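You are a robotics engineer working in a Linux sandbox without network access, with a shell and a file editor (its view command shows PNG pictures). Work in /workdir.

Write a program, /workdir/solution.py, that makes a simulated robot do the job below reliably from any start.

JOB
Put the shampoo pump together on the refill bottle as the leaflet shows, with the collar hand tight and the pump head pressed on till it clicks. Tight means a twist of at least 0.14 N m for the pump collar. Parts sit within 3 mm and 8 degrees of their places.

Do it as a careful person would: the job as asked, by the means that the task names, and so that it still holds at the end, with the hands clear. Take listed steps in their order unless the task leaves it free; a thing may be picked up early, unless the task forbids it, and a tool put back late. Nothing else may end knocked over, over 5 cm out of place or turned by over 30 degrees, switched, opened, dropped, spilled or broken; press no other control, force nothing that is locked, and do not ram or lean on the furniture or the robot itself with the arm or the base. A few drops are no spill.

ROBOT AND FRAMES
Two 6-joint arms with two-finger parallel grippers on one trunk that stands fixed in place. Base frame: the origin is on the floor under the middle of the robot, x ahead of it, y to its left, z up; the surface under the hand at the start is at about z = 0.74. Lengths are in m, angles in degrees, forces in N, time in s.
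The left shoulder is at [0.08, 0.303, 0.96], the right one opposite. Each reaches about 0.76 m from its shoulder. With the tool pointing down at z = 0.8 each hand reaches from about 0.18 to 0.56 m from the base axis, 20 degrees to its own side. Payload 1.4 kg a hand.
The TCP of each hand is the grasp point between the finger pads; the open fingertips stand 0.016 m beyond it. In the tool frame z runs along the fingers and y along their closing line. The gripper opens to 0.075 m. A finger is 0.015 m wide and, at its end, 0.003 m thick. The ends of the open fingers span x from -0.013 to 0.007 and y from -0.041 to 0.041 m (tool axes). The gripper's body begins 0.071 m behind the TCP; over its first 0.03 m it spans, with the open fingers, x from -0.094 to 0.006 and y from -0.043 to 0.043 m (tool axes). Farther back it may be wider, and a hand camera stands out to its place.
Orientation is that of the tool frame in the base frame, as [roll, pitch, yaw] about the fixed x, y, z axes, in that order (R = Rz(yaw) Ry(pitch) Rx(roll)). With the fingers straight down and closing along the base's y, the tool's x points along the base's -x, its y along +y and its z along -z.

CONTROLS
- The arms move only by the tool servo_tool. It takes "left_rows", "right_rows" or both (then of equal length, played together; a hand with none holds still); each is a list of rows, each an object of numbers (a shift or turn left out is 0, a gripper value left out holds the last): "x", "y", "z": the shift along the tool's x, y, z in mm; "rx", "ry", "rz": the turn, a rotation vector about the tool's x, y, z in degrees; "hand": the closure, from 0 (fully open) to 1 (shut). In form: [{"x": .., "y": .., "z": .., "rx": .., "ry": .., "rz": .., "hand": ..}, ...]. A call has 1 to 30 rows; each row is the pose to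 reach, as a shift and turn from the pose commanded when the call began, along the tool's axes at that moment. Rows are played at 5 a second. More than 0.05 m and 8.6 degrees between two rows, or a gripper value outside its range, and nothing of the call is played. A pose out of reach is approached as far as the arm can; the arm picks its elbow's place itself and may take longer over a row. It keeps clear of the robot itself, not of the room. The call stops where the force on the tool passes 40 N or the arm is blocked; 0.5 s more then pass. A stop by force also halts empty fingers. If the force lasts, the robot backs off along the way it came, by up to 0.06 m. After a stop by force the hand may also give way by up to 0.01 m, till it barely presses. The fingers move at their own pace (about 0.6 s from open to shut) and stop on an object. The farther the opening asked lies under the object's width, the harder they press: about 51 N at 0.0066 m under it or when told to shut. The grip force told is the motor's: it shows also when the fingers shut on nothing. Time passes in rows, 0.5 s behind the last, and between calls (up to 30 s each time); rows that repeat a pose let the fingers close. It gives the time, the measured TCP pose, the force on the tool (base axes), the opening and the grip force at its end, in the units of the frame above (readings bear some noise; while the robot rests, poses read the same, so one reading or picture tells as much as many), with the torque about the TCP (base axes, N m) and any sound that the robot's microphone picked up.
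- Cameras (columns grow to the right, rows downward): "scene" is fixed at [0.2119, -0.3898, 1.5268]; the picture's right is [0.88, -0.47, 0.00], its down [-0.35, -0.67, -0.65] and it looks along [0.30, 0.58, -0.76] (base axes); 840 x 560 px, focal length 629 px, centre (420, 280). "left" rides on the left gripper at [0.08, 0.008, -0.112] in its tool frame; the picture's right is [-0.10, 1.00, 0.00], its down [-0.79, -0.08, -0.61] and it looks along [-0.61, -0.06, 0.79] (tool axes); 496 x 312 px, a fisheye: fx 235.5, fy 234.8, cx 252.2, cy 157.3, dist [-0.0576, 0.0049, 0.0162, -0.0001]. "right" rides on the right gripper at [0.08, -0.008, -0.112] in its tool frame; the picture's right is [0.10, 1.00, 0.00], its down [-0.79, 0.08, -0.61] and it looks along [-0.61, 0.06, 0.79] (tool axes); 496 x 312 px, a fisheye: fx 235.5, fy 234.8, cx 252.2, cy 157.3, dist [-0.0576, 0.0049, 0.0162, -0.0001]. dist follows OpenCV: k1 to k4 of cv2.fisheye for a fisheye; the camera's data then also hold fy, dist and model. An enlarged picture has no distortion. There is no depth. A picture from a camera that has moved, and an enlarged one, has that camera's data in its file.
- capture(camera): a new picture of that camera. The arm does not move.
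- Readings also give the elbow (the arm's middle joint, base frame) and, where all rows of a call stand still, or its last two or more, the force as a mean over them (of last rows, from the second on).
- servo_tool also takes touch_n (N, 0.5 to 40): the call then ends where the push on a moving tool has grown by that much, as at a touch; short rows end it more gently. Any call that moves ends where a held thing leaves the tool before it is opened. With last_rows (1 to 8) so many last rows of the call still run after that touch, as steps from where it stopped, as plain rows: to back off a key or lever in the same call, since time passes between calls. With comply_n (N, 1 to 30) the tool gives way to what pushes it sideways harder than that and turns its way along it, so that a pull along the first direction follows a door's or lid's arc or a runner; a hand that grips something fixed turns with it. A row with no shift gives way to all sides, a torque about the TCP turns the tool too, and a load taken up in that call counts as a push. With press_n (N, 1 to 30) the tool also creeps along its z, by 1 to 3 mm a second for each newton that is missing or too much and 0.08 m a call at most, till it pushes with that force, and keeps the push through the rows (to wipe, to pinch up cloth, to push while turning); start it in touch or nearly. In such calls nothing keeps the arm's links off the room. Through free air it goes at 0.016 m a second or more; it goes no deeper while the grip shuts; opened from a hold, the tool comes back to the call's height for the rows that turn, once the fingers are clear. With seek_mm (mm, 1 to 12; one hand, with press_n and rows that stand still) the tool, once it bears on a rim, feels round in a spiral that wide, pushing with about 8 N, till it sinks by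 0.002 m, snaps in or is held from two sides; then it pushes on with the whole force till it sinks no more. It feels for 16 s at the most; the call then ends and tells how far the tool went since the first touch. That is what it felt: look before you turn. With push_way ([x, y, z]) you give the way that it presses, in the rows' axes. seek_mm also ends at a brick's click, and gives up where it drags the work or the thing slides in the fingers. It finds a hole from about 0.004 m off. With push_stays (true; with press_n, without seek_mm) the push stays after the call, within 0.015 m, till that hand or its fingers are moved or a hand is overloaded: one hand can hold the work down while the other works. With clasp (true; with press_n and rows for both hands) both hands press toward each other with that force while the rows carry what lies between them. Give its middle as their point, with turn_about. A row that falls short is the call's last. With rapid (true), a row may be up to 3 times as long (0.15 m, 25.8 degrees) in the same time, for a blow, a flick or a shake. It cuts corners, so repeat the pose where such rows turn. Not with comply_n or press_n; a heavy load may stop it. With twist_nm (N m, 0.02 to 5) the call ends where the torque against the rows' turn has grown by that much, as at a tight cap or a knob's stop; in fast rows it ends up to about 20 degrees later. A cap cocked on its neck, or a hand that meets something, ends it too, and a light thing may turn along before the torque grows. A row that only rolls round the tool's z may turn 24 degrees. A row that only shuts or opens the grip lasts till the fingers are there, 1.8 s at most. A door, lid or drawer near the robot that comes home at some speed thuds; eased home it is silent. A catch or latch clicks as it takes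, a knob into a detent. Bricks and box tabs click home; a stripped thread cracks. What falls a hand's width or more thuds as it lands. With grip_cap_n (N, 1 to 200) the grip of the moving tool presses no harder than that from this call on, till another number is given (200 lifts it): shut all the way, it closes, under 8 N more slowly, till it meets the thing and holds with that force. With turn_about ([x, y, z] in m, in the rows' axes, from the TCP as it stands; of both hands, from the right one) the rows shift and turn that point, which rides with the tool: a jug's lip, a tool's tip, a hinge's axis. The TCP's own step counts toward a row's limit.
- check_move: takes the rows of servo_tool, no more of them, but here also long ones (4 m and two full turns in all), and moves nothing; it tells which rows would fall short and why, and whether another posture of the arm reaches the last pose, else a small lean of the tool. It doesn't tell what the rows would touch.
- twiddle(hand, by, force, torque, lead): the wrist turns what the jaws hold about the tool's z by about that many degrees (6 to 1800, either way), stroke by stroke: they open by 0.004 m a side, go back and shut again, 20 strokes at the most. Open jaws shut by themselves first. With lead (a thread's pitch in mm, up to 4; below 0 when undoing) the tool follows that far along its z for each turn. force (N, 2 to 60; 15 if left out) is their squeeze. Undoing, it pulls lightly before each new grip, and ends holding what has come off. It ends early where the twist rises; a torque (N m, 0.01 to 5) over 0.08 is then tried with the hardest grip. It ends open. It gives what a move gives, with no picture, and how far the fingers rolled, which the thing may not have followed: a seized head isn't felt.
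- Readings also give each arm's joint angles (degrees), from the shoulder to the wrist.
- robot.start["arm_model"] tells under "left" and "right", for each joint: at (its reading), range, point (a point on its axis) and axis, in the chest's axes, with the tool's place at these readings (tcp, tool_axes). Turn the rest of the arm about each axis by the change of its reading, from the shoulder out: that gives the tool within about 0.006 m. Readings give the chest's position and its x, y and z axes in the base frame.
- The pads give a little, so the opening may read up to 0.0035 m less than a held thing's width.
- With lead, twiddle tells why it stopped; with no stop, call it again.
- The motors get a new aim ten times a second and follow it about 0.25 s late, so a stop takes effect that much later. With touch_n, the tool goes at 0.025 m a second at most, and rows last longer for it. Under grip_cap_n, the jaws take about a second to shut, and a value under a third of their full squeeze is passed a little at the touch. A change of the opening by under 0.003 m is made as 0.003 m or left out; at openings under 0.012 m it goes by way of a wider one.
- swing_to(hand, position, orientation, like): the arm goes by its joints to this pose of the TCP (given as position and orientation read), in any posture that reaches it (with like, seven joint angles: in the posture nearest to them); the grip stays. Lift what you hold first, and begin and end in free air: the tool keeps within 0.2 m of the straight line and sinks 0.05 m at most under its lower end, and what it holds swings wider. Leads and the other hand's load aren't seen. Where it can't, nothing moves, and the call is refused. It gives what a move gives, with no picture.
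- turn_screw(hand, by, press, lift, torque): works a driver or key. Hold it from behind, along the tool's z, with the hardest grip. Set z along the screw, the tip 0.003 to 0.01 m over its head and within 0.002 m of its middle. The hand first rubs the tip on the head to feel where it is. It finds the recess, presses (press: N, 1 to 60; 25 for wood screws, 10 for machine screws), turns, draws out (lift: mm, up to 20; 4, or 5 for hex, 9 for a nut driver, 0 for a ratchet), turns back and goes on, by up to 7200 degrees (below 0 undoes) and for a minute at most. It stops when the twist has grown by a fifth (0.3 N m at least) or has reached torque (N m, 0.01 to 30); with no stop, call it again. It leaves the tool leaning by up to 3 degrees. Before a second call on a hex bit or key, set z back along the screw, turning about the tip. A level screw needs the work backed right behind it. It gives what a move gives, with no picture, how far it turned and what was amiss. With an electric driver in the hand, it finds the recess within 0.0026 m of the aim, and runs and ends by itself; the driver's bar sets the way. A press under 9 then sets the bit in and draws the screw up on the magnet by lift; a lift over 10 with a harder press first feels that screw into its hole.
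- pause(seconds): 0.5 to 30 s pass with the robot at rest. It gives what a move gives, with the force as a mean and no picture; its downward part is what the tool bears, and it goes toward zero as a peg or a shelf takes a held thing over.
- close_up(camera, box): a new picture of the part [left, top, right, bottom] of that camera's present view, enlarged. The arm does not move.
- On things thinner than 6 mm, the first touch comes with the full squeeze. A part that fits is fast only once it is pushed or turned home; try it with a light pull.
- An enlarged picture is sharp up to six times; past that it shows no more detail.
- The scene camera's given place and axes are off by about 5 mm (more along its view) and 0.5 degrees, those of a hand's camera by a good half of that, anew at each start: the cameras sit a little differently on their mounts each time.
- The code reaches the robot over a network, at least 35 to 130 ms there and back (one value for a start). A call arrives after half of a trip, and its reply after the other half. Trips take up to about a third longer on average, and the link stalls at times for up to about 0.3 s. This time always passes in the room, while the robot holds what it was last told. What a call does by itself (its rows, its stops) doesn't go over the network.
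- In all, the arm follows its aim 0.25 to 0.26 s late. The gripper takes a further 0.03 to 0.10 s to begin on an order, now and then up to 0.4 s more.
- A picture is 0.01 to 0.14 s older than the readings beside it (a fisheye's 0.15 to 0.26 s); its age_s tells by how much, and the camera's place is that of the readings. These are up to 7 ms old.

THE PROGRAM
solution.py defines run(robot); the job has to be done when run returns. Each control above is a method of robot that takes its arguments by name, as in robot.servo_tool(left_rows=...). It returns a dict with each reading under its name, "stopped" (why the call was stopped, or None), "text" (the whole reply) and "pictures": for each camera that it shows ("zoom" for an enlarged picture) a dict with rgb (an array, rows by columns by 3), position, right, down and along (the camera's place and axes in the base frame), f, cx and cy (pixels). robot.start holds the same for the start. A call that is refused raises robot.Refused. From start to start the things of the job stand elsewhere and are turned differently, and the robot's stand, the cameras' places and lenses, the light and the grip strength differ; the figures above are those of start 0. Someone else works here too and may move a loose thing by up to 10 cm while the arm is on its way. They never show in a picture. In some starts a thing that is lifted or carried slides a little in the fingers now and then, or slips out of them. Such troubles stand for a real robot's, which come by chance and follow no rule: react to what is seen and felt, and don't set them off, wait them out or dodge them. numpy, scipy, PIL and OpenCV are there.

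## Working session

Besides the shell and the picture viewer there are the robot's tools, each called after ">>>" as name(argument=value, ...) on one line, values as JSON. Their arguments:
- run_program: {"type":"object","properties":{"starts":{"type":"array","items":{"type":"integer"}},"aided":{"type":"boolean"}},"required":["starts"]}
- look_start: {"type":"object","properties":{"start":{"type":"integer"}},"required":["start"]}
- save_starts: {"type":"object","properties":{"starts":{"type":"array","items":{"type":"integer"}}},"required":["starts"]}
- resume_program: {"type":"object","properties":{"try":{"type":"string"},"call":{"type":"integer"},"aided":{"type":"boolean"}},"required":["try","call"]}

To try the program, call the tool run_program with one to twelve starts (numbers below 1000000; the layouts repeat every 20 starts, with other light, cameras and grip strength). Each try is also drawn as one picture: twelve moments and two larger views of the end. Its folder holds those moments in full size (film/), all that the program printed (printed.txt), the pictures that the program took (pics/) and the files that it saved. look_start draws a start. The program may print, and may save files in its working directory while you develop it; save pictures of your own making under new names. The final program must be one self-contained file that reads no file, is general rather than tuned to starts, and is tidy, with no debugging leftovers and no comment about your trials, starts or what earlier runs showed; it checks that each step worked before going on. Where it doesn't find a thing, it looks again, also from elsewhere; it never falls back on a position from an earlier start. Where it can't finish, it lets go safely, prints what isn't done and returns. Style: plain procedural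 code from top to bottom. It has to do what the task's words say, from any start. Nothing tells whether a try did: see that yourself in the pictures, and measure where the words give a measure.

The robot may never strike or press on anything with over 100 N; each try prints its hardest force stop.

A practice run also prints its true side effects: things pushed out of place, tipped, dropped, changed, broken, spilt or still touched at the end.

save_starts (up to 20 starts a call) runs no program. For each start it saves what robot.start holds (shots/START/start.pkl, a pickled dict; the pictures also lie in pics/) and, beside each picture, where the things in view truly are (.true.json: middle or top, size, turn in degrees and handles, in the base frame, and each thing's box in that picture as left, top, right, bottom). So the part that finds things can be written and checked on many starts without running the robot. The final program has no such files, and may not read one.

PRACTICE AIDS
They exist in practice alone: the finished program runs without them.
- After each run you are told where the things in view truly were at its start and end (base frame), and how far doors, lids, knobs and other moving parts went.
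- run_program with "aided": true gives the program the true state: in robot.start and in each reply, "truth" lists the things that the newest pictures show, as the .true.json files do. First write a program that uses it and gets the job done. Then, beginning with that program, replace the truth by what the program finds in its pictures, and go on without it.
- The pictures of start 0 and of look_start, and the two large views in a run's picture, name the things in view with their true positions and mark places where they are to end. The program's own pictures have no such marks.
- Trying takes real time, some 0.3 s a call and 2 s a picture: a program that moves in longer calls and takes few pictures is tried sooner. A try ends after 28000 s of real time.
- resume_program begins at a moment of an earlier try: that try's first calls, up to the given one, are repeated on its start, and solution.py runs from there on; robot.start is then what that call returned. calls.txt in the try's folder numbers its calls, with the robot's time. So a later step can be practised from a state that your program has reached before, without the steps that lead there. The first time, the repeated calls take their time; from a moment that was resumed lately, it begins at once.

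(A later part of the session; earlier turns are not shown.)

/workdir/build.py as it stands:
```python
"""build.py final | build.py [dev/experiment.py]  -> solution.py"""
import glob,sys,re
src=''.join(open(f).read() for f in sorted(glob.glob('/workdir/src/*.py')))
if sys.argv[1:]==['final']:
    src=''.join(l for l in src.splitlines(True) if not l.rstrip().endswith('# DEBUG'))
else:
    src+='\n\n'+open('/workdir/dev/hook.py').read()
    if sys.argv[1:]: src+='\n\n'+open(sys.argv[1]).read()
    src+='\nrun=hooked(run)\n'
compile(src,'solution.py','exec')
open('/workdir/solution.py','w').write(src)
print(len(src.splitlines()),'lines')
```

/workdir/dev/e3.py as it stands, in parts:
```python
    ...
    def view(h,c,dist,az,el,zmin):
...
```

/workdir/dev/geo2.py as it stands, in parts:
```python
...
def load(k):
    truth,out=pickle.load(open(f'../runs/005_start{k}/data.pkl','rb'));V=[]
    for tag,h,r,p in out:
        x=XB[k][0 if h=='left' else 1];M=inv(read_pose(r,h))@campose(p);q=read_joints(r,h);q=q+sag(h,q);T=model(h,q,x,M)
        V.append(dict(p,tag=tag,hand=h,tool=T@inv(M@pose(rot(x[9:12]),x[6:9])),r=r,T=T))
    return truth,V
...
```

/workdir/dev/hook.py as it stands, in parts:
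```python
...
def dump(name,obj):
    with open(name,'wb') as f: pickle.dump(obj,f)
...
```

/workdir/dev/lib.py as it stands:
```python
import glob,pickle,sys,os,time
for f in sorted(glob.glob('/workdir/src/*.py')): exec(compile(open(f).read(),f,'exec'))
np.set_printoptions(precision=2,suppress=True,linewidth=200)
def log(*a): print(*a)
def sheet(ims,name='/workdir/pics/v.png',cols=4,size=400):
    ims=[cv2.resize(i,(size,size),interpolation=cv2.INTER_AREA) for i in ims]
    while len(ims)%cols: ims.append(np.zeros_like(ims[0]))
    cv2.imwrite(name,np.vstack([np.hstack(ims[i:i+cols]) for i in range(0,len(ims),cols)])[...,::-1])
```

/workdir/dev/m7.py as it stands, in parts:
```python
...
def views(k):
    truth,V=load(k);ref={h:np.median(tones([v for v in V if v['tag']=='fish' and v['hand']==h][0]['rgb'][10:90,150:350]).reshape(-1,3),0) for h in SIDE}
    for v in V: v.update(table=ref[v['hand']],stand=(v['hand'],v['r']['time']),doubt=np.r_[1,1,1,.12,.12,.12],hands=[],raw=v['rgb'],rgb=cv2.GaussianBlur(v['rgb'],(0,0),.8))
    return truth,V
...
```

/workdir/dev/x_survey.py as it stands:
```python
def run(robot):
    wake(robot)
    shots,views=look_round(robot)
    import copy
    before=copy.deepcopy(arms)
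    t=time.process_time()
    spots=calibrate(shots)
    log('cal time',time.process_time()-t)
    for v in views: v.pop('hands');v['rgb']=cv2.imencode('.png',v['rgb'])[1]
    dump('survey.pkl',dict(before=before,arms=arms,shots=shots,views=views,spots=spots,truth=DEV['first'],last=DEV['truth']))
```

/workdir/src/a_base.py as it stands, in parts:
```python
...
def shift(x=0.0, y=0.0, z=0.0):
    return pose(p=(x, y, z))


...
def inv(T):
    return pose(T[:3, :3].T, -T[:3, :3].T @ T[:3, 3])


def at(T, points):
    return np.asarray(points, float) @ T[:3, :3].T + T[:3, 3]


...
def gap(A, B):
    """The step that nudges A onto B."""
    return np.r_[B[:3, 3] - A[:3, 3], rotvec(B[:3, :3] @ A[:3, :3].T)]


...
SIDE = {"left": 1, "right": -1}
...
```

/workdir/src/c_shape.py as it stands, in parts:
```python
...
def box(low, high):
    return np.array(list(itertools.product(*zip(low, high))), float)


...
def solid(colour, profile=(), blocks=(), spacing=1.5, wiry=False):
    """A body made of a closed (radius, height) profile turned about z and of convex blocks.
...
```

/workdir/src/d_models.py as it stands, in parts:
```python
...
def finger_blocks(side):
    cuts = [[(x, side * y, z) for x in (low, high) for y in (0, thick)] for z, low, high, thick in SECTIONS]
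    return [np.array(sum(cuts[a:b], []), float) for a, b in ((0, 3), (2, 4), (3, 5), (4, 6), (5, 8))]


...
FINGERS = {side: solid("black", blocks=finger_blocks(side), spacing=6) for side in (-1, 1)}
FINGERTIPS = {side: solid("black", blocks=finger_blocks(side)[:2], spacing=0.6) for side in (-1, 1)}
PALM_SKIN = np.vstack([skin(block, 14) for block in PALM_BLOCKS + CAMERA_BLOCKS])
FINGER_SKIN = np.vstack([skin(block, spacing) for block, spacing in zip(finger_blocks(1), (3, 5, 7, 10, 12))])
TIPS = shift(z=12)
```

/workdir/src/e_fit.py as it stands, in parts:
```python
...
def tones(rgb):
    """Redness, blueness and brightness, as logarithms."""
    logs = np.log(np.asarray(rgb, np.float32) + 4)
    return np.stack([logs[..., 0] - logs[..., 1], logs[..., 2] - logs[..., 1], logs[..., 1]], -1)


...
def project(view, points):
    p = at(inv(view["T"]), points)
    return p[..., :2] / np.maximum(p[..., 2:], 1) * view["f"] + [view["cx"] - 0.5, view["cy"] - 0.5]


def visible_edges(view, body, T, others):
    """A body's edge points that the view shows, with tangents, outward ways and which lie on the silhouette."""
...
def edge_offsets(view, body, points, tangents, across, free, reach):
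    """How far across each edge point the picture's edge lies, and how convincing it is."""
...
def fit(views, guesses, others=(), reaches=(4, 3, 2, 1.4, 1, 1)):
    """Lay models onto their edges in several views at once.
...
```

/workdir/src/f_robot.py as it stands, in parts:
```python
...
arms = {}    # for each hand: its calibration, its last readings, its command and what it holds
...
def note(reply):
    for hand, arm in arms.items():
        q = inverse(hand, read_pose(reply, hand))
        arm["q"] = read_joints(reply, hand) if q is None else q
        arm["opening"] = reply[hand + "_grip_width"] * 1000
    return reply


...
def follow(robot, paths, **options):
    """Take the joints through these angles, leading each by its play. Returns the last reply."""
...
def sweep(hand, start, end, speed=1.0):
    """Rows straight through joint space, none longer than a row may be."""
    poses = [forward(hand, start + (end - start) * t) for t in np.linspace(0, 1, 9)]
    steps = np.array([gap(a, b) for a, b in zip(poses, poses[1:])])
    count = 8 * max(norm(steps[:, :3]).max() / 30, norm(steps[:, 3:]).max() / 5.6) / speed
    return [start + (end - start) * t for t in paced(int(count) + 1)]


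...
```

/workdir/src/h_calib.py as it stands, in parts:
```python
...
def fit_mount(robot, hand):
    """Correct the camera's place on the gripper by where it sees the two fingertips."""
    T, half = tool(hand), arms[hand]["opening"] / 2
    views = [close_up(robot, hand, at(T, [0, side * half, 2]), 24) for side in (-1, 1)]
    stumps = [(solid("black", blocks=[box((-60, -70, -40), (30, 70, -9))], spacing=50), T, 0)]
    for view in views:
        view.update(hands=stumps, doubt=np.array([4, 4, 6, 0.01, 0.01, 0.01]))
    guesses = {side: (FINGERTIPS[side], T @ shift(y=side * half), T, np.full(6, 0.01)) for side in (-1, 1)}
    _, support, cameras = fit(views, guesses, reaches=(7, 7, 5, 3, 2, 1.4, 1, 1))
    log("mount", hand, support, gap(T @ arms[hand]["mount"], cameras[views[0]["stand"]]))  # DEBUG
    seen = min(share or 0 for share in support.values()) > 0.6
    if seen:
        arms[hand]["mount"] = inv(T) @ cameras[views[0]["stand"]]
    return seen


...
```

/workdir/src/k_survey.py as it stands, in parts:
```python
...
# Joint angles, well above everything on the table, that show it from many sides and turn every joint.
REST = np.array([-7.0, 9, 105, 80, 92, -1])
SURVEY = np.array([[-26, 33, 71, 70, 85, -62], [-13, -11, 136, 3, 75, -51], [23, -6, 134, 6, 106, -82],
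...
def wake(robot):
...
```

View /workdir/pics/v.png

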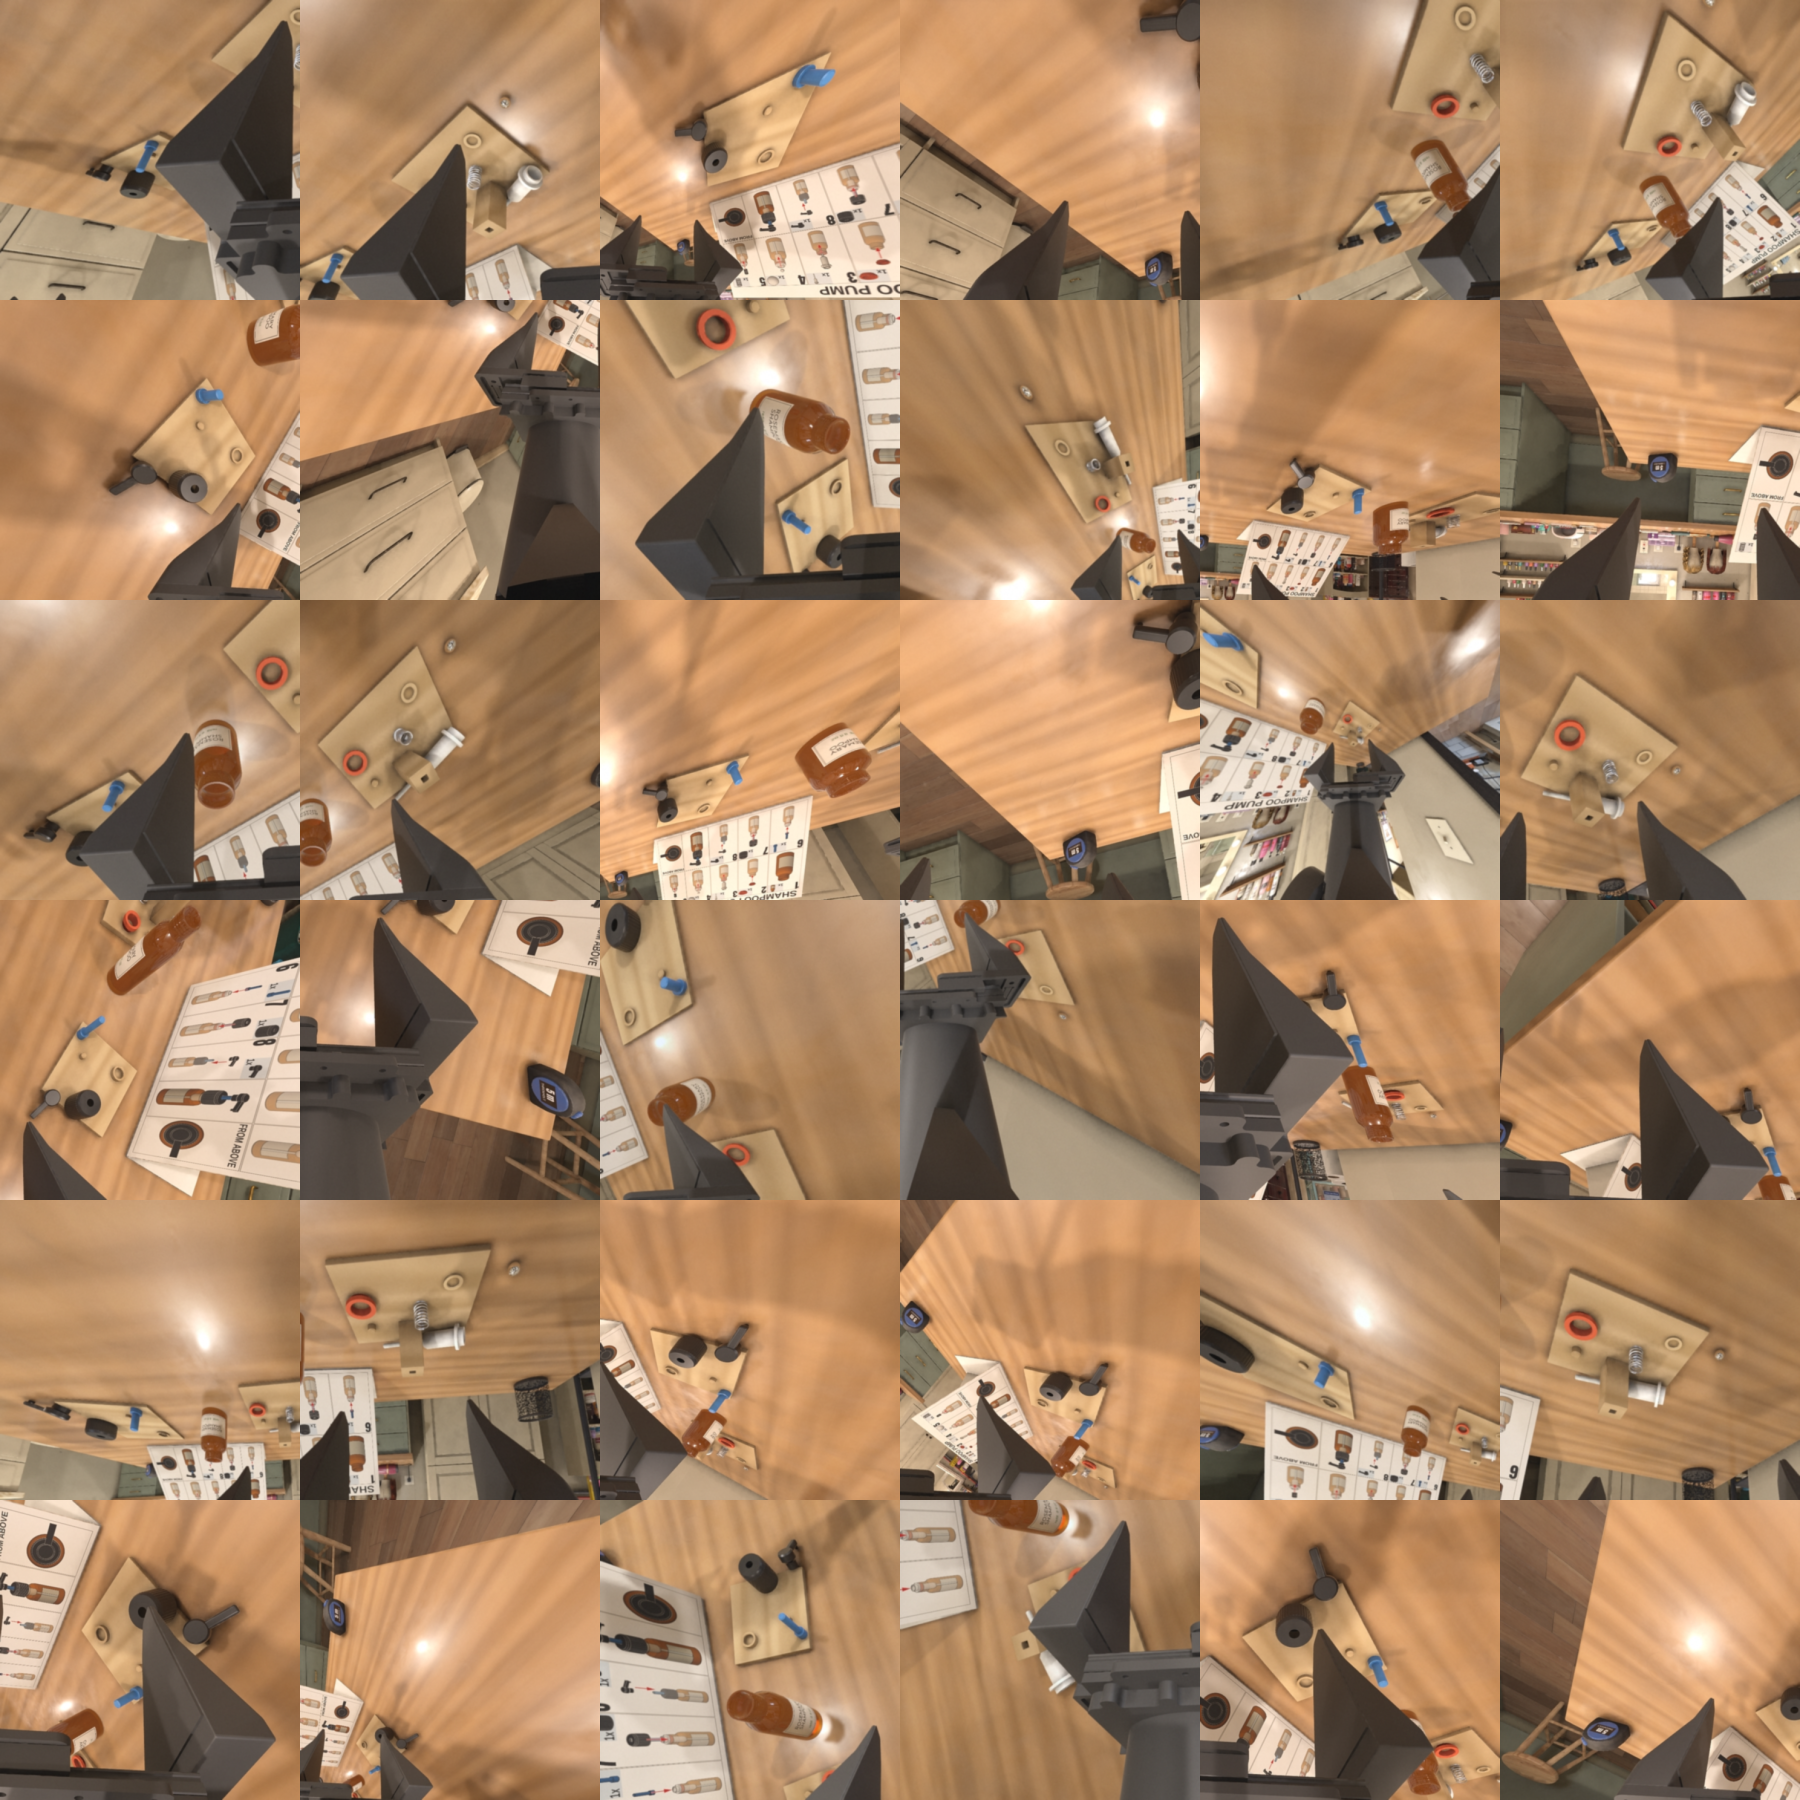

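```bash
cd /workdir; python3 - <<'E'
import re
s=open('src/d_models.py').read()
s=s.replace('''FINGERTIPS = {side: solid("black", blocks=finger_blocks(side)[:2], spacing=0.6) for side in (-1, 1)}
''','''FINGERTIPS = {side: solid("black", blocks=finger_blocks(side)[:2], spacing=0.6) for side in (-1, 1)}
for fingertip in FINGERTIPS.values():
    fingertip["edges"] = fingertip["edges"][fingertip["edges"][:, 0, 2] > -9]
''')
open('src/d_models.py','w').write(s)
s=open('src/h_calib.py').read()
s=s.replace('''    stumps = [(solid("black", blocks=[box((-60, -70, -40), (30, 70, -9))], spacing=50), T, 0)]
''','')
s=s.replace("hands=stumps","hands=[]")
s=s.replace('''    guesses = {side: (FINGERTIPS''','''    dump(hand + "_tips.pkl", (views, T, half))  # DEBUG
    guesses = {side: (FINGERTIPS''')
open('src/h_calib.py','w').write(s)
E
cat > dev/x_tips.py <<'E'
def run(robot):
    wake(robot)
    follow(robot, {hand: sweep(hand, arms[hand]["q"], REST) for hand in SIDE})
    note(robot.pause(seconds=0.5))
    for hand in SIDE:
        rgb = robot.capture(camera=hand)["pictures"][hand]["rgb"]
        arms[hand]["table"] = np.median(tones(rgb[10:90, 150:350]), (0, 1))
        fit_mount(robot,hand)
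E
python3 build.py dev/x_tips.py
```

```text
887 lines
```

>>> run_program(starts=[0,1,2,3])

```text
start 0: the program ran to its end; ended at 7 s after 10 calls; force stops 0; side effects: none; picture: runs/008_start0/film.png
truly, at the start (base frame, m): refill bottle middle [0.518, 0.146, 0.801], turned -103.0 degrees; neck seal middle [0.496, 0.26, 0.753], turned 87.0 degrees; pump barrel middle [0.58, 0.337, 0.759], turned -163.0 degrees; pump spring middle [0.511, 0.335, 0.763], turned 21.0 degrees; piston middle [0.471, -0.007, 0.773], turned -134.0 degrees; pump collar middle [0.505, -0.138, 0.766], turned 87.0 degrees; pump head middle [0.441, -0.161, 0.752], turned -112.0 degrees; valve board middle [0.515, 0.32, 0.78], turned -90.0 degrees; plunger board middle [0.523, -0.073, 0.748], turned -103.0 degrees
truly, at the end (base frame, m): refill bottle middle [0.518, 0.146, 0.801], turned -103.0 degrees; neck seal middle [0.496, 0.26, 0.753], turned 87.0 degrees; pump barrel middle [0.58, 0.337, 0.759], turned -163.0 degrees; valve ball middle [0.468, 0.438, 0.746], turned -165.0 degrees; pump spring middle [0.511, 0.335, 0.763], turned 21.0 degrees; piston middle [0.471, -0.007, 0.773], turned -134.0 degrees; pump collar middle [0.505, -0.138, 0.766], turned 87.0 degrees; pump head middle [0.441, -0.161, 0.752], turned -112.0 degrees; valve board middle [0.515, 0.32, 0.78], turned -90.0 degrees; plunger board middle [0.523, -0.073, 0.748], turned -103.0 degrees

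start 1: the program ran to its end; ended at 6 s after 10 calls; force stops 0; side effects: none; picture: runs/008_start1/film.png
truly, at the start (base frame, m): refill bottle middle [0.527, -0.008, 0.801], turned -68.0 degrees; neck seal middle [0.577, 0.255, 0.75], turned 115.0 degrees; pump barrel middle [0.447, 0.221, 0.761], turned -29.0 degrees; valve ball middle [0.463, 0.32, 0.746], turned -110.0 degrees; pump spring middle [0.508, 0.236, 0.763], turned -7.0 degrees; piston middle [0.568, -0.323, 0.748], turned -176.0 degrees; pump collar middle [0.568, -0.221, 0.766], turned 81.0 degrees; pump head middle [0.528, -0.147, 0.76], turned -36.0 degrees; plunger board middle [0.525, -0.202, 0.748], turned -94.0 degrees
truly, at the end (base frame, m): refill bottle middle [0.527, -0.008, 0.801], turned -68.0 degrees; neck seal middle [0.577, 0.255, 0.75], turned 115.0 degrees; pump barrel middle [0.447, 0.221, 0.761], turned -29.0 degrees; valve ball middle [0.463, 0.32, 0.746], turned -110.0 degrees; pump spring middle [0.508, 0.236, 0.763], turned -7.0 degrees; piston middle [0.568, -0.323, 0.748], turned -176.0 degrees; pump collar middle [0.568, -0.221, 0.766], turned 81.0 degrees; pump head middle [0.528, -0.147, 0.76], turned -36.0 degrees; plunger board middle [0.525, -0.202, 0.748], turned -94.0 degrees; valve board middle [0.513, 0.159, 0.78], turned -85.0 degrees

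start 2: the program ran to its end; ended at 6 s after 10 calls; force stops 0; side effects: none; picture: runs/008_start2/film.png
truly, at the start (base frame, m): refill bottle middle [0.51, 0.134, 0.801], turned -100.0 degrees; neck seal middle [0.563, 0.378, 0.753], turned -23.0 degrees; pump barrel middle [0.474, 0.208, 0.751], turned 80.0 degrees; valve ball middle [0.429, 0.33, 0.746], turned -141.0 degrees; pump spring middle [0.515, 0.364, 0.763], turned -13.0 degrees; piston middle [0.437, -0.017, 0.773], turned -1.0 degrees; pump collar middle [0.594, -0.086, 0.764], turned -118.0 degrees; pump head middle [0.463, -0.119, 0.76], turned 115.0 degrees
truly, at the end (base frame, m): refill bottle middle [0.51, 0.134, 0.801], turned -100.0 degrees; neck seal middle [0.563, 0.378, 0.753], turned -23.0 degrees; pump barrel middle [0.474, 0.208, 0.751], turned 80.0 degrees; valve ball middle [0.429, 0.33, 0.746], turned -141.0 degrees; pump spring middle [0.515, 0.364, 0.763], turned -13.0 degrees; piston middle [0.437, -0.017, 0.773], turned -1.0 degrees; pump collar middle [0.594, -0.086, 0.764], turned -118.0 degrees; pump head middle [0.463, -0.119, 0.76], turned 115.0 degrees; valve board middle [0.515, 0.32, 0.78], turned -90.0 degrees; plunger board middle [0.51, -0.07, 0.748], turned -89.0 degrees

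start 3: the program ran to its end; ended at 5 s after 10 calls; force stops 0; side effects: none; picture: runs/008_start3/film.png
truly, at the start (base frame, m): refill bottle middle [0.508, 0.17, 0.801], turned -77.0 degrees; neck seal middle [0.443, 0.34, 0.753], turned -94.0 degrees; pump barrel middle [0.59, 0.421, 0.755], turned 64.0 degrees; valve ball middle [0.482, 0.495, 0.746], turned 47.0 degrees; pump spring middle [0.542, 0.472, 0.749], turned -1.0 degrees; piston middle [0.57, -0.026, 0.773], turned 110.0 degrees; pump collar middle [0.491, -0.059, 0.766], turned -10.0 degrees; pump head middle [0.459, 0.044, 0.76], turned -26.0 degrees; valve board middle [0.515, 0.37, 0.78], turned -90.0 degrees
truly, at the end (base frame, m): refill bottle middle [0.508, 0.17, 0.801], turned -77.0 degrees; neck seal middle [0.443, 0.34, 0.753], turned -94.0 degrees; pump barrel middle [0.59, 0.421, 0.755], turned 64.0 degrees; valve ball middle [0.482, 0.495, 0.746], turned 47.0 degrees; pump spring middle [0.542, 0.472, 0.749], turned -1.0 degrees; piston middle [0.57, -0.026, 0.773], turned 110.0 degrees; pump collar middle [0.491, -0.059, 0.766], turned -10.0 degrees; pump head middle [0.459, 0.044, 0.76], turned -26.0 degrees; valve board middle [0.515, 0.37, 0.78], turned -90.0 degrees
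```

```bash
cd /workdir; cat runs/008_*/log.txt
```

```text
7 6s mount left {-1: 0.53, 1: 0.35} [ 0.29 -0.52  2.2   0.   -0.   -0.  ]
10 6s mount right {-1: 0.36, 1: 0.39} [ 1.35 -1.04  2.99  0.   -0.   -0.  ]
10 6s real 33.17 cpu 0.97
7 5s mount left {-1: 0.78, 1: 0.35} [ 1.71  3.38  1.83  0.    0.   -0.  ]
10 5s mount right {-1: 0.45, 1: 0.51} [ 0.22 -1.21 -0.97  0.   -0.   -0.  ]
10 5s real 29.90 cpu 0.98
7 5s mount left {-1: 0.91, 1: 0.37} [ 6.1   2.41 -6.76 -0.   -0.    0.  ]
10 5s mount right {-1: 0.35, 1: 0.30} [ 1.4   1.48 -2.35  0.   -0.   -0.  ]
10 5s real 26.75 cpu 1.01
7 4s mount left {-1: 0.79, 1: 0.35} [-2.07  2.37  6.73  0.   -0.    0.  ]
10 4s mount right {-1: 0.38, 1: 0.29} [-0.03 -0.34 -2.59  0.   -0.   -0.  ]
10 4s real 25.36 cpu 0.84
```

```bash
cd /workdir/dev; cat >> lib.py <<'E'
def dump(*a): pass
def overlay(view,things,cam=None,others=()):
    v=dict(view,T=view['T'] if cam is None else cam);im=cv2.resize(view['rgb'],None,fx=2,fy=2,interpolation=cv2.INTER_CUBIC)
    for body,T in things:
        p,t,a,free=visible_edges(v,body,T,[*view['hands'],*others,*[(b,U,0) for b,U in things if U is not T]])
        for u,f in zip(project(v,p),free): cv2.circle(im,tuple((u*2+.5).round().astype(int).tolist()),1,(0,255,0) if f else (255,255,0),-1)
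    return im
E
cat > s1.py <<'E'
from lib import *
ims=[]
for k in range(4):
  for h in SIDE:
    views,T,half=pickle.load(open(f'../runs/008_start{k}/{h}_tips.pkl','rb'))
    g={side: (FINGERTIPS[side], T @ shift(y=side * half), T, np.full(6, 0.01)) for side in (-1, 1)}
    _,sup,cams=fit(views,g,reaches=(7,7,5,3,2,1.4,1,1));c=list(cams.values())[0]
    print(sup,gap(views[0]['T'],c),half)
    ims+=[overlay(v,[x[:2] for x in g.values()],c) for v in views]
sheet(ims,size=450)
E
python3 s1.py
```

```text
{-1: np.float64(0.5331425418392213), 1: np.float64(0.34513544264211726)} [ 0.29 -0.52  2.2   0.   -0.   -0.  ] 37.449999999999996
{-1: np.float64(0.35655603426672283), 1: np.float64(0.3944567453011168)} [ 1.35 -1.04  2.99  0.   -0.   -0.  ] 37.449999999999996
{-1: np.float64(0.7781025486795597), 1: np.float64(0.3469823293936198)} [ 1.71  3.38  1.83  0.    0.   -0.  ] 37.449999999999996
{-1: np.float64(0.4478578440975989), 1: np.float64(0.506215091293425)} [ 0.22 -1.21 -0.97  0.   -0.   -0.  ] 37.449999999999996
{-1: np.float64(0.9094294036749692), 1: np.float64(0.3679545437849992)} [ 6.1   2.41 -6.76 -0.   -0.    0.  ] 37.5
{-1: np.float64(0.34817709717858764), 1: np.float64(0.30325630562155037)} [ 1.4   1.48 -2.35  0.   -0.   -0.  ] 37.5
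{-1: np.float64(0.7850567391293034), 1: np.float64(0.34793013835940173)} [-2.07  2.37  6.73  0.   -0.    0.  ] 37.5
{-1: np.float64(0.37765251860672655), 1: np.float64(0.28685642983056203)} [-0.03 -0.34 -2.59  0.   -0.   -0.  ] 37.5
```

View /workdir/pics/v.png

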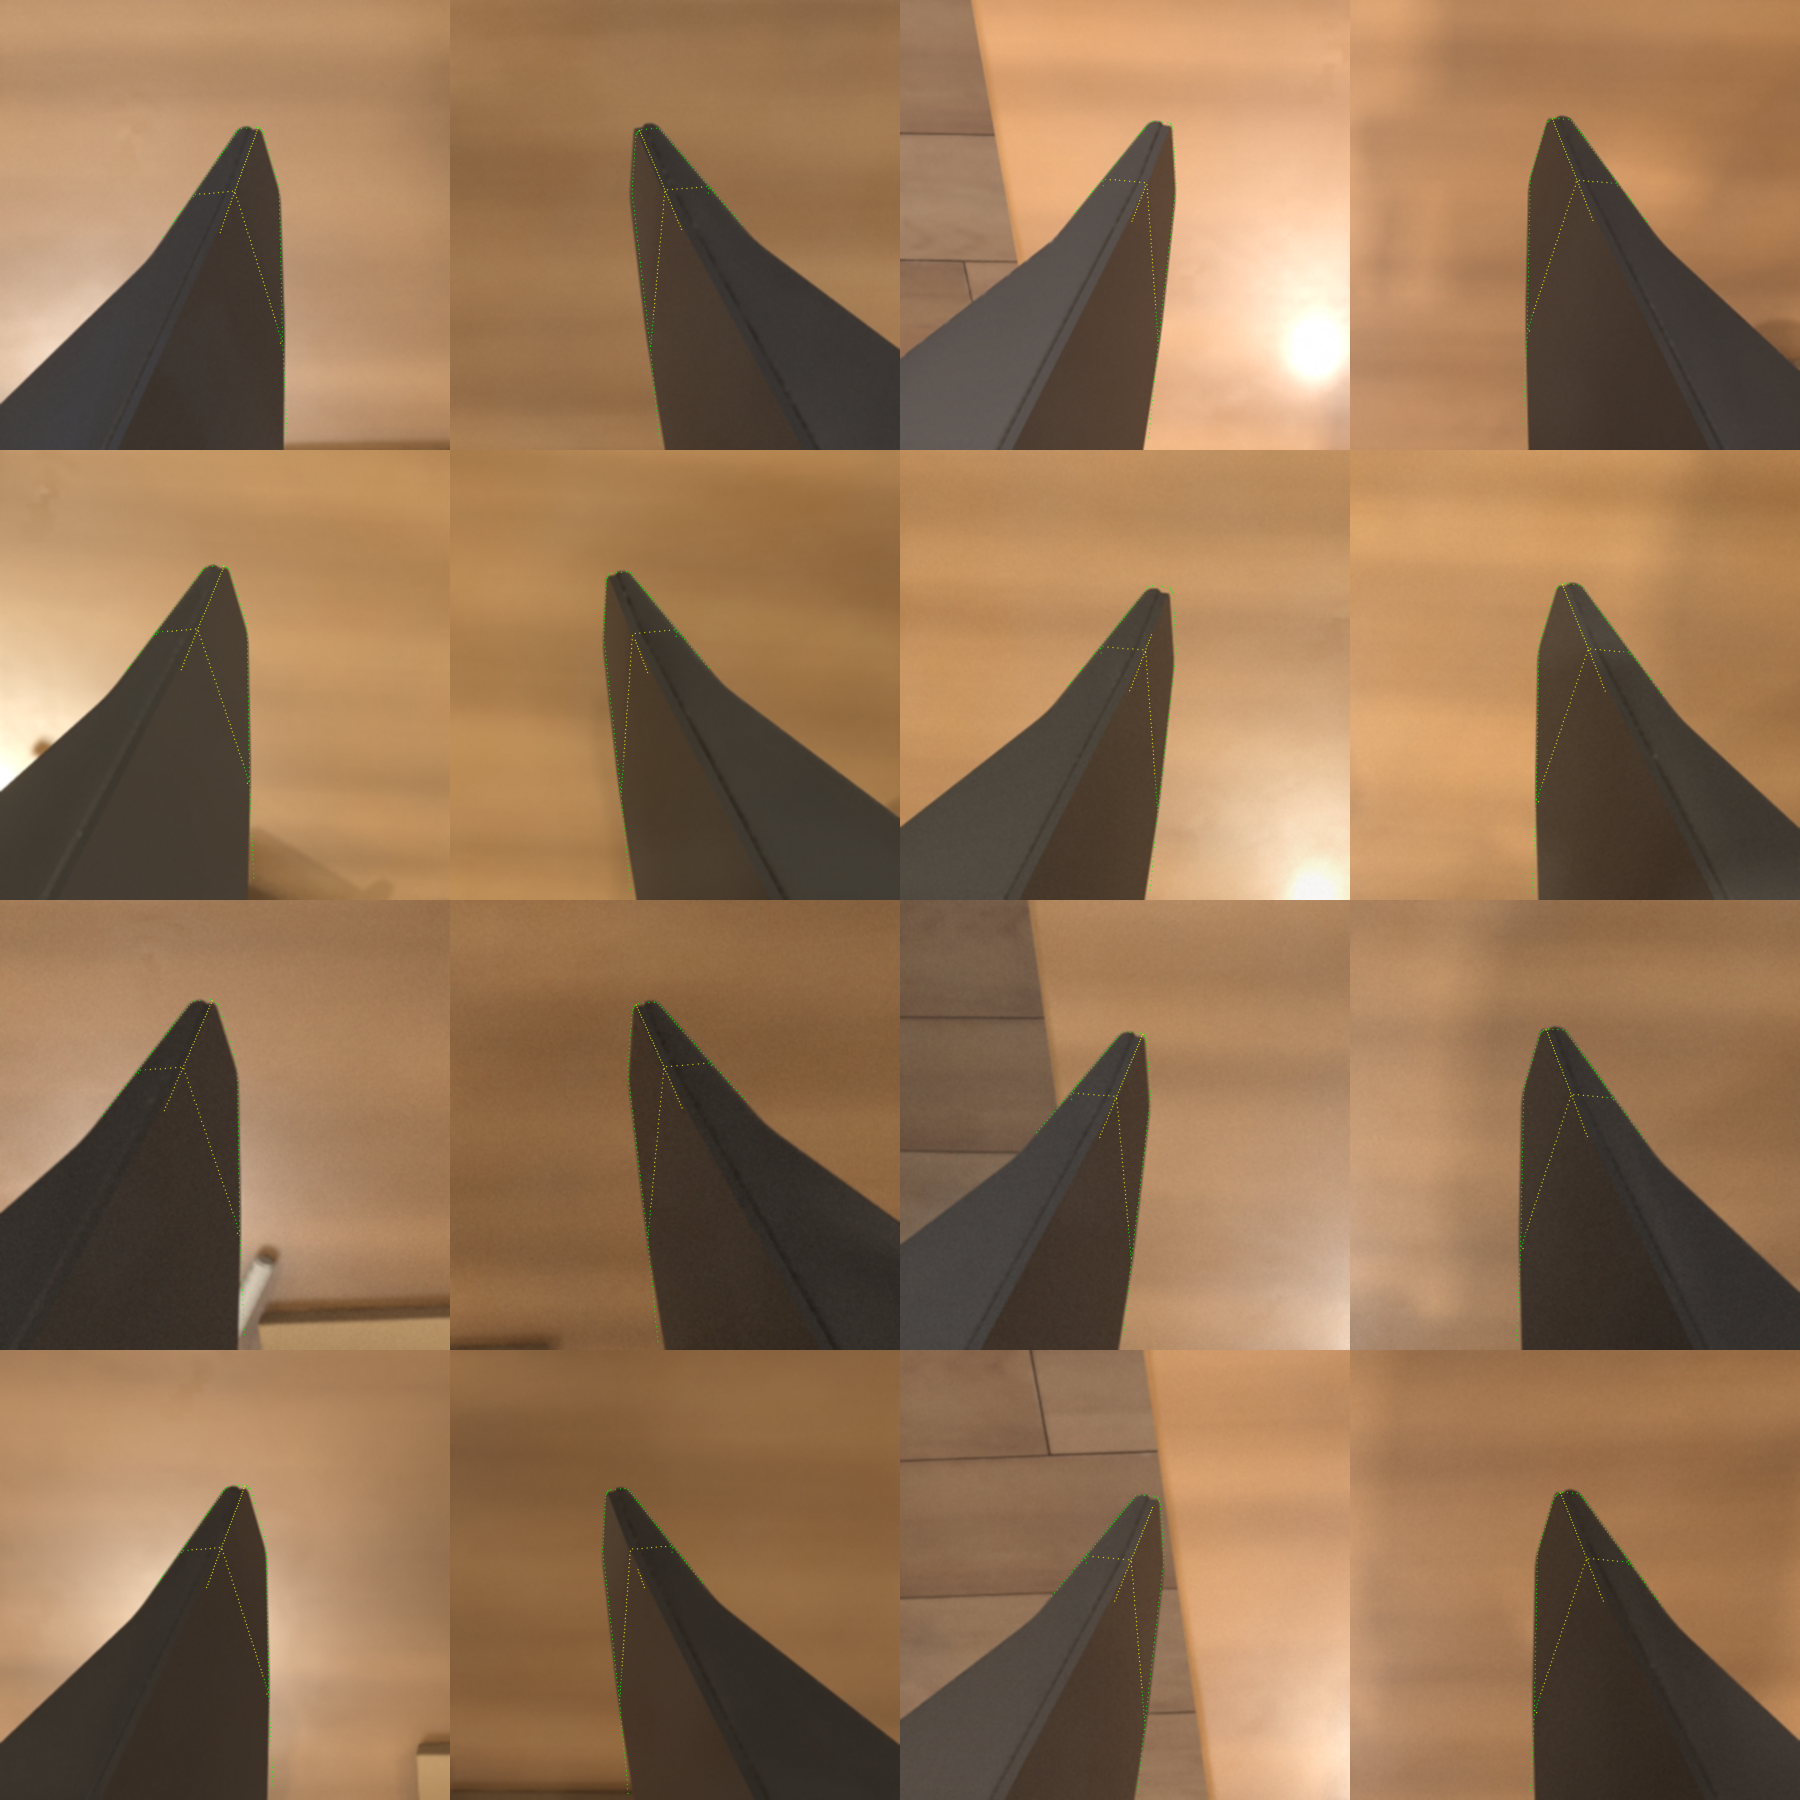

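```bash
cd /workdir/dev; cat > s2.py <<'E'
from lib import *
for k,h in ((0,'right'),(3,'left')):
    views,T,half=pickle.load(open(f'../runs/008_start{k}/{h}_tips.pkl','rb'))
    g={side: (FINGERTIPS[side], T @ shift(y=side * half), T, np.full(6, 0.01)) for side in (-1, 1)}
    _,sup,cams=fit(views,g,reaches=(7,7,5,3,2,1.4,1,1));c=list(cams.values())[0]
    for v,side in zip(views,(-1,1)):
        v=dict(v,T=c);b,U=g[side][:2];p,t,a,f=visible_edges(v,b,U,[]);o,m=edge_offsets(v,b,p,t,a,f,1)
        print(v['table']);print(np.c_[at(inv(U),p),o,m][f][::6])
E
python3 s2.py
```

```text
[ 0.3  -0.34  4.87]
[[ -4.4    0.    15.28  -0.06   0.06]
 [ -6.75   0.    12.61   0.14   0.06]
 [ -9.1    0.     9.94   0.17   0.06]
 [-11.45   0.     7.28   0.19   0.06]
 [-13.8    0.     4.61   0.21   0.06]
 [-16.15  -0.     1.94   0.24   0.06]
 [  4.09   0.    15.5   -0.59   0.64]
 [  0.41   0.    15.5   -0.12   0.06]
 [ -3.28   0.    15.5   -0.1    0.06]
 [  5.8   -5.1   -0.5    0.22   0.63]
 [  6.1   -4.63   2.11   0.01   1.03]
 [  6.1   -4.01   5.59   0.01   1.05]
 [  6.1   -3.38   9.07   0.04   1.05]
 [  6.1   -2.76  12.55   0.05   0.81]
 [  6.1   -0.31  14.    -0.38   0.6 ]
 [-15.03   0.    -0.5    0.69   0.06]
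 [-18.96   0.    -1.12   0.16   0.06]
 [-21.58   0.    -3.6   -0.05   0.06]
 [-24.21   0.    -6.09  -0.25   0.06]
 [-26.84   0.    -8.57  -0.44   0.06]
 [  6.08  -5.5   -2.6   -0.03   0.92]
 [  6.05  -6.19  -6.2   -0.06   1.05]]
[ 0.3  -0.34  4.87]
[[ -4.4   -0.    15.28   0.03   0.08]
 [ -6.75   0.    12.61   0.26   0.11]
 [ -9.1   -0.     9.94   0.24   0.18]
 [-11.45   0.     7.28   0.26   0.15]
 [-13.8   -0.     4.61   0.25   0.34]
 [-16.15  -0.     1.94   0.27   0.18]
 [  4.09  -0.    15.5   -0.01   0.11]
 [  0.41  -0.    15.5   -0.02   0.1 ]
 [ -3.28  -0.    15.5   -0.03   0.09]
 [  5.8    5.1   -0.5    0.35   0.06]
 [  6.1    4.53   2.69   0.03   0.66]
 [  6.1    3.9    6.17   0.05   0.21]
 [  6.1    3.28   9.65   0.07   0.25]
 [  6.1    2.66  13.13   0.09   0.34]
 [-18.    -0.    -0.5    0.31   0.06]
 [-18.96  -0.    -1.12   0.16   0.11]
 [-21.58  -0.    -3.6   -0.09   0.2 ]
 [-24.21   0.    -6.09  -0.35   0.16]
 [-26.84   0.    -8.57  -0.59   0.22]
 [  6.09   5.39  -2.     0.     0.69]
 [  6.06   6.08  -5.6   -0.02   0.47]]
[ 0.31 -0.42  4.5 ]
[[ -4.4    0.    15.28  -0.32   0.24]
 [ -6.75   0.    12.61   0.01   0.29]
 [ -9.1    0.     9.94   0.03   0.36]
 [-11.45   0.     7.28   0.06   0.69]
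 [-13.8    0.     4.61   0.07   0.59]
 [-16.15   0.     1.94   0.1    0.5 ]
 [  4.09   0.    15.5   -0.4    0.09]
 [  0.41   0.    15.5   -0.37   0.15]
 [ -3.28   0.    15.5   -0.38   0.17]
 [  5.8   -5.1   -0.5    0.36   1.01]
 [  6.1   -4.53   2.69   0.02   1.05]
 [  6.1   -3.9    6.17   0.04   0.93]
 [  6.1   -3.28   9.65   0.05   0.83]
 [  6.1   -2.66  13.13   0.04   0.9 ]
 [-18.    -0.    -0.5    0.13   0.65]
 [-18.96   0.    -1.12   0.01   0.56]
 [-21.58   0.    -3.6   -0.23   0.44]
 [-24.21   0.    -6.09  -0.46   0.49]
 [-26.84   0.    -8.57  -0.7    0.41]
 [  6.09  -5.39  -2.     0.     1.06]
 [  6.06  -6.08  -5.6   -0.02   1.06]]
[ 0.31 -0.42  4.5 ]
[[ -4.4    0.    15.28   0.07   0.06]
 [ -6.75   0.    12.61   0.22   0.06]
 [ -9.1    0.     9.94   0.21   0.06]
 [-11.45   0.     7.28   0.22   0.06]
 [-13.8    0.     4.61   0.21   0.06]
 [-16.15   0.     1.94   0.21   0.06]
 [  4.09   0.    15.5   -0.51   0.6 ]
 [  0.41   0.    15.5    0.02   0.09]
 [ -3.28   0.    15.5    0.02   0.06]
 [  5.8    5.1   -0.5    0.24   0.23]
 [  6.1    4.63   2.11   0.01   0.85]
 [  6.1    4.01   5.59  -0.01   0.74]
 [  6.1    3.38   9.07  -0.01   0.73]
 [  6.1    2.76  12.55  -0.01   0.8 ]
 [  6.1    0.31  14.    -0.27   0.47]
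 [-15.03   0.    -0.5    0.65   0.06]
 [-18.96   0.    -1.12   0.1    0.06]
 [-21.58   0.    -3.6   -0.12   0.06]
 [-24.21   0.    -6.09  -0.35   0.06]
 [-26.84   0.    -8.57  -0.56   0.04]
 [  6.08   5.5   -2.6    0.     0.87]
 [  6.05   6.19  -6.2    0.     0.72]]
```

```bash
cd /workdir; sed -i 's/\[:, 0, 2\] > -9\]/[:, 0, 2] > -5]/' src/d_models.py; sed -i 's/support.values()) > 0.6/support.values()) > 0.2/' src/h_calib.py; sed -i 's/REST = np.array(\[-7.0, 9, 105, 80, 92, -1\])/REST = np.array([5.0, 9, 105, 80, 90, 0])/' src/k_survey.py; python3 build.py dev/x_survey.py
```

```text
889 lines
```

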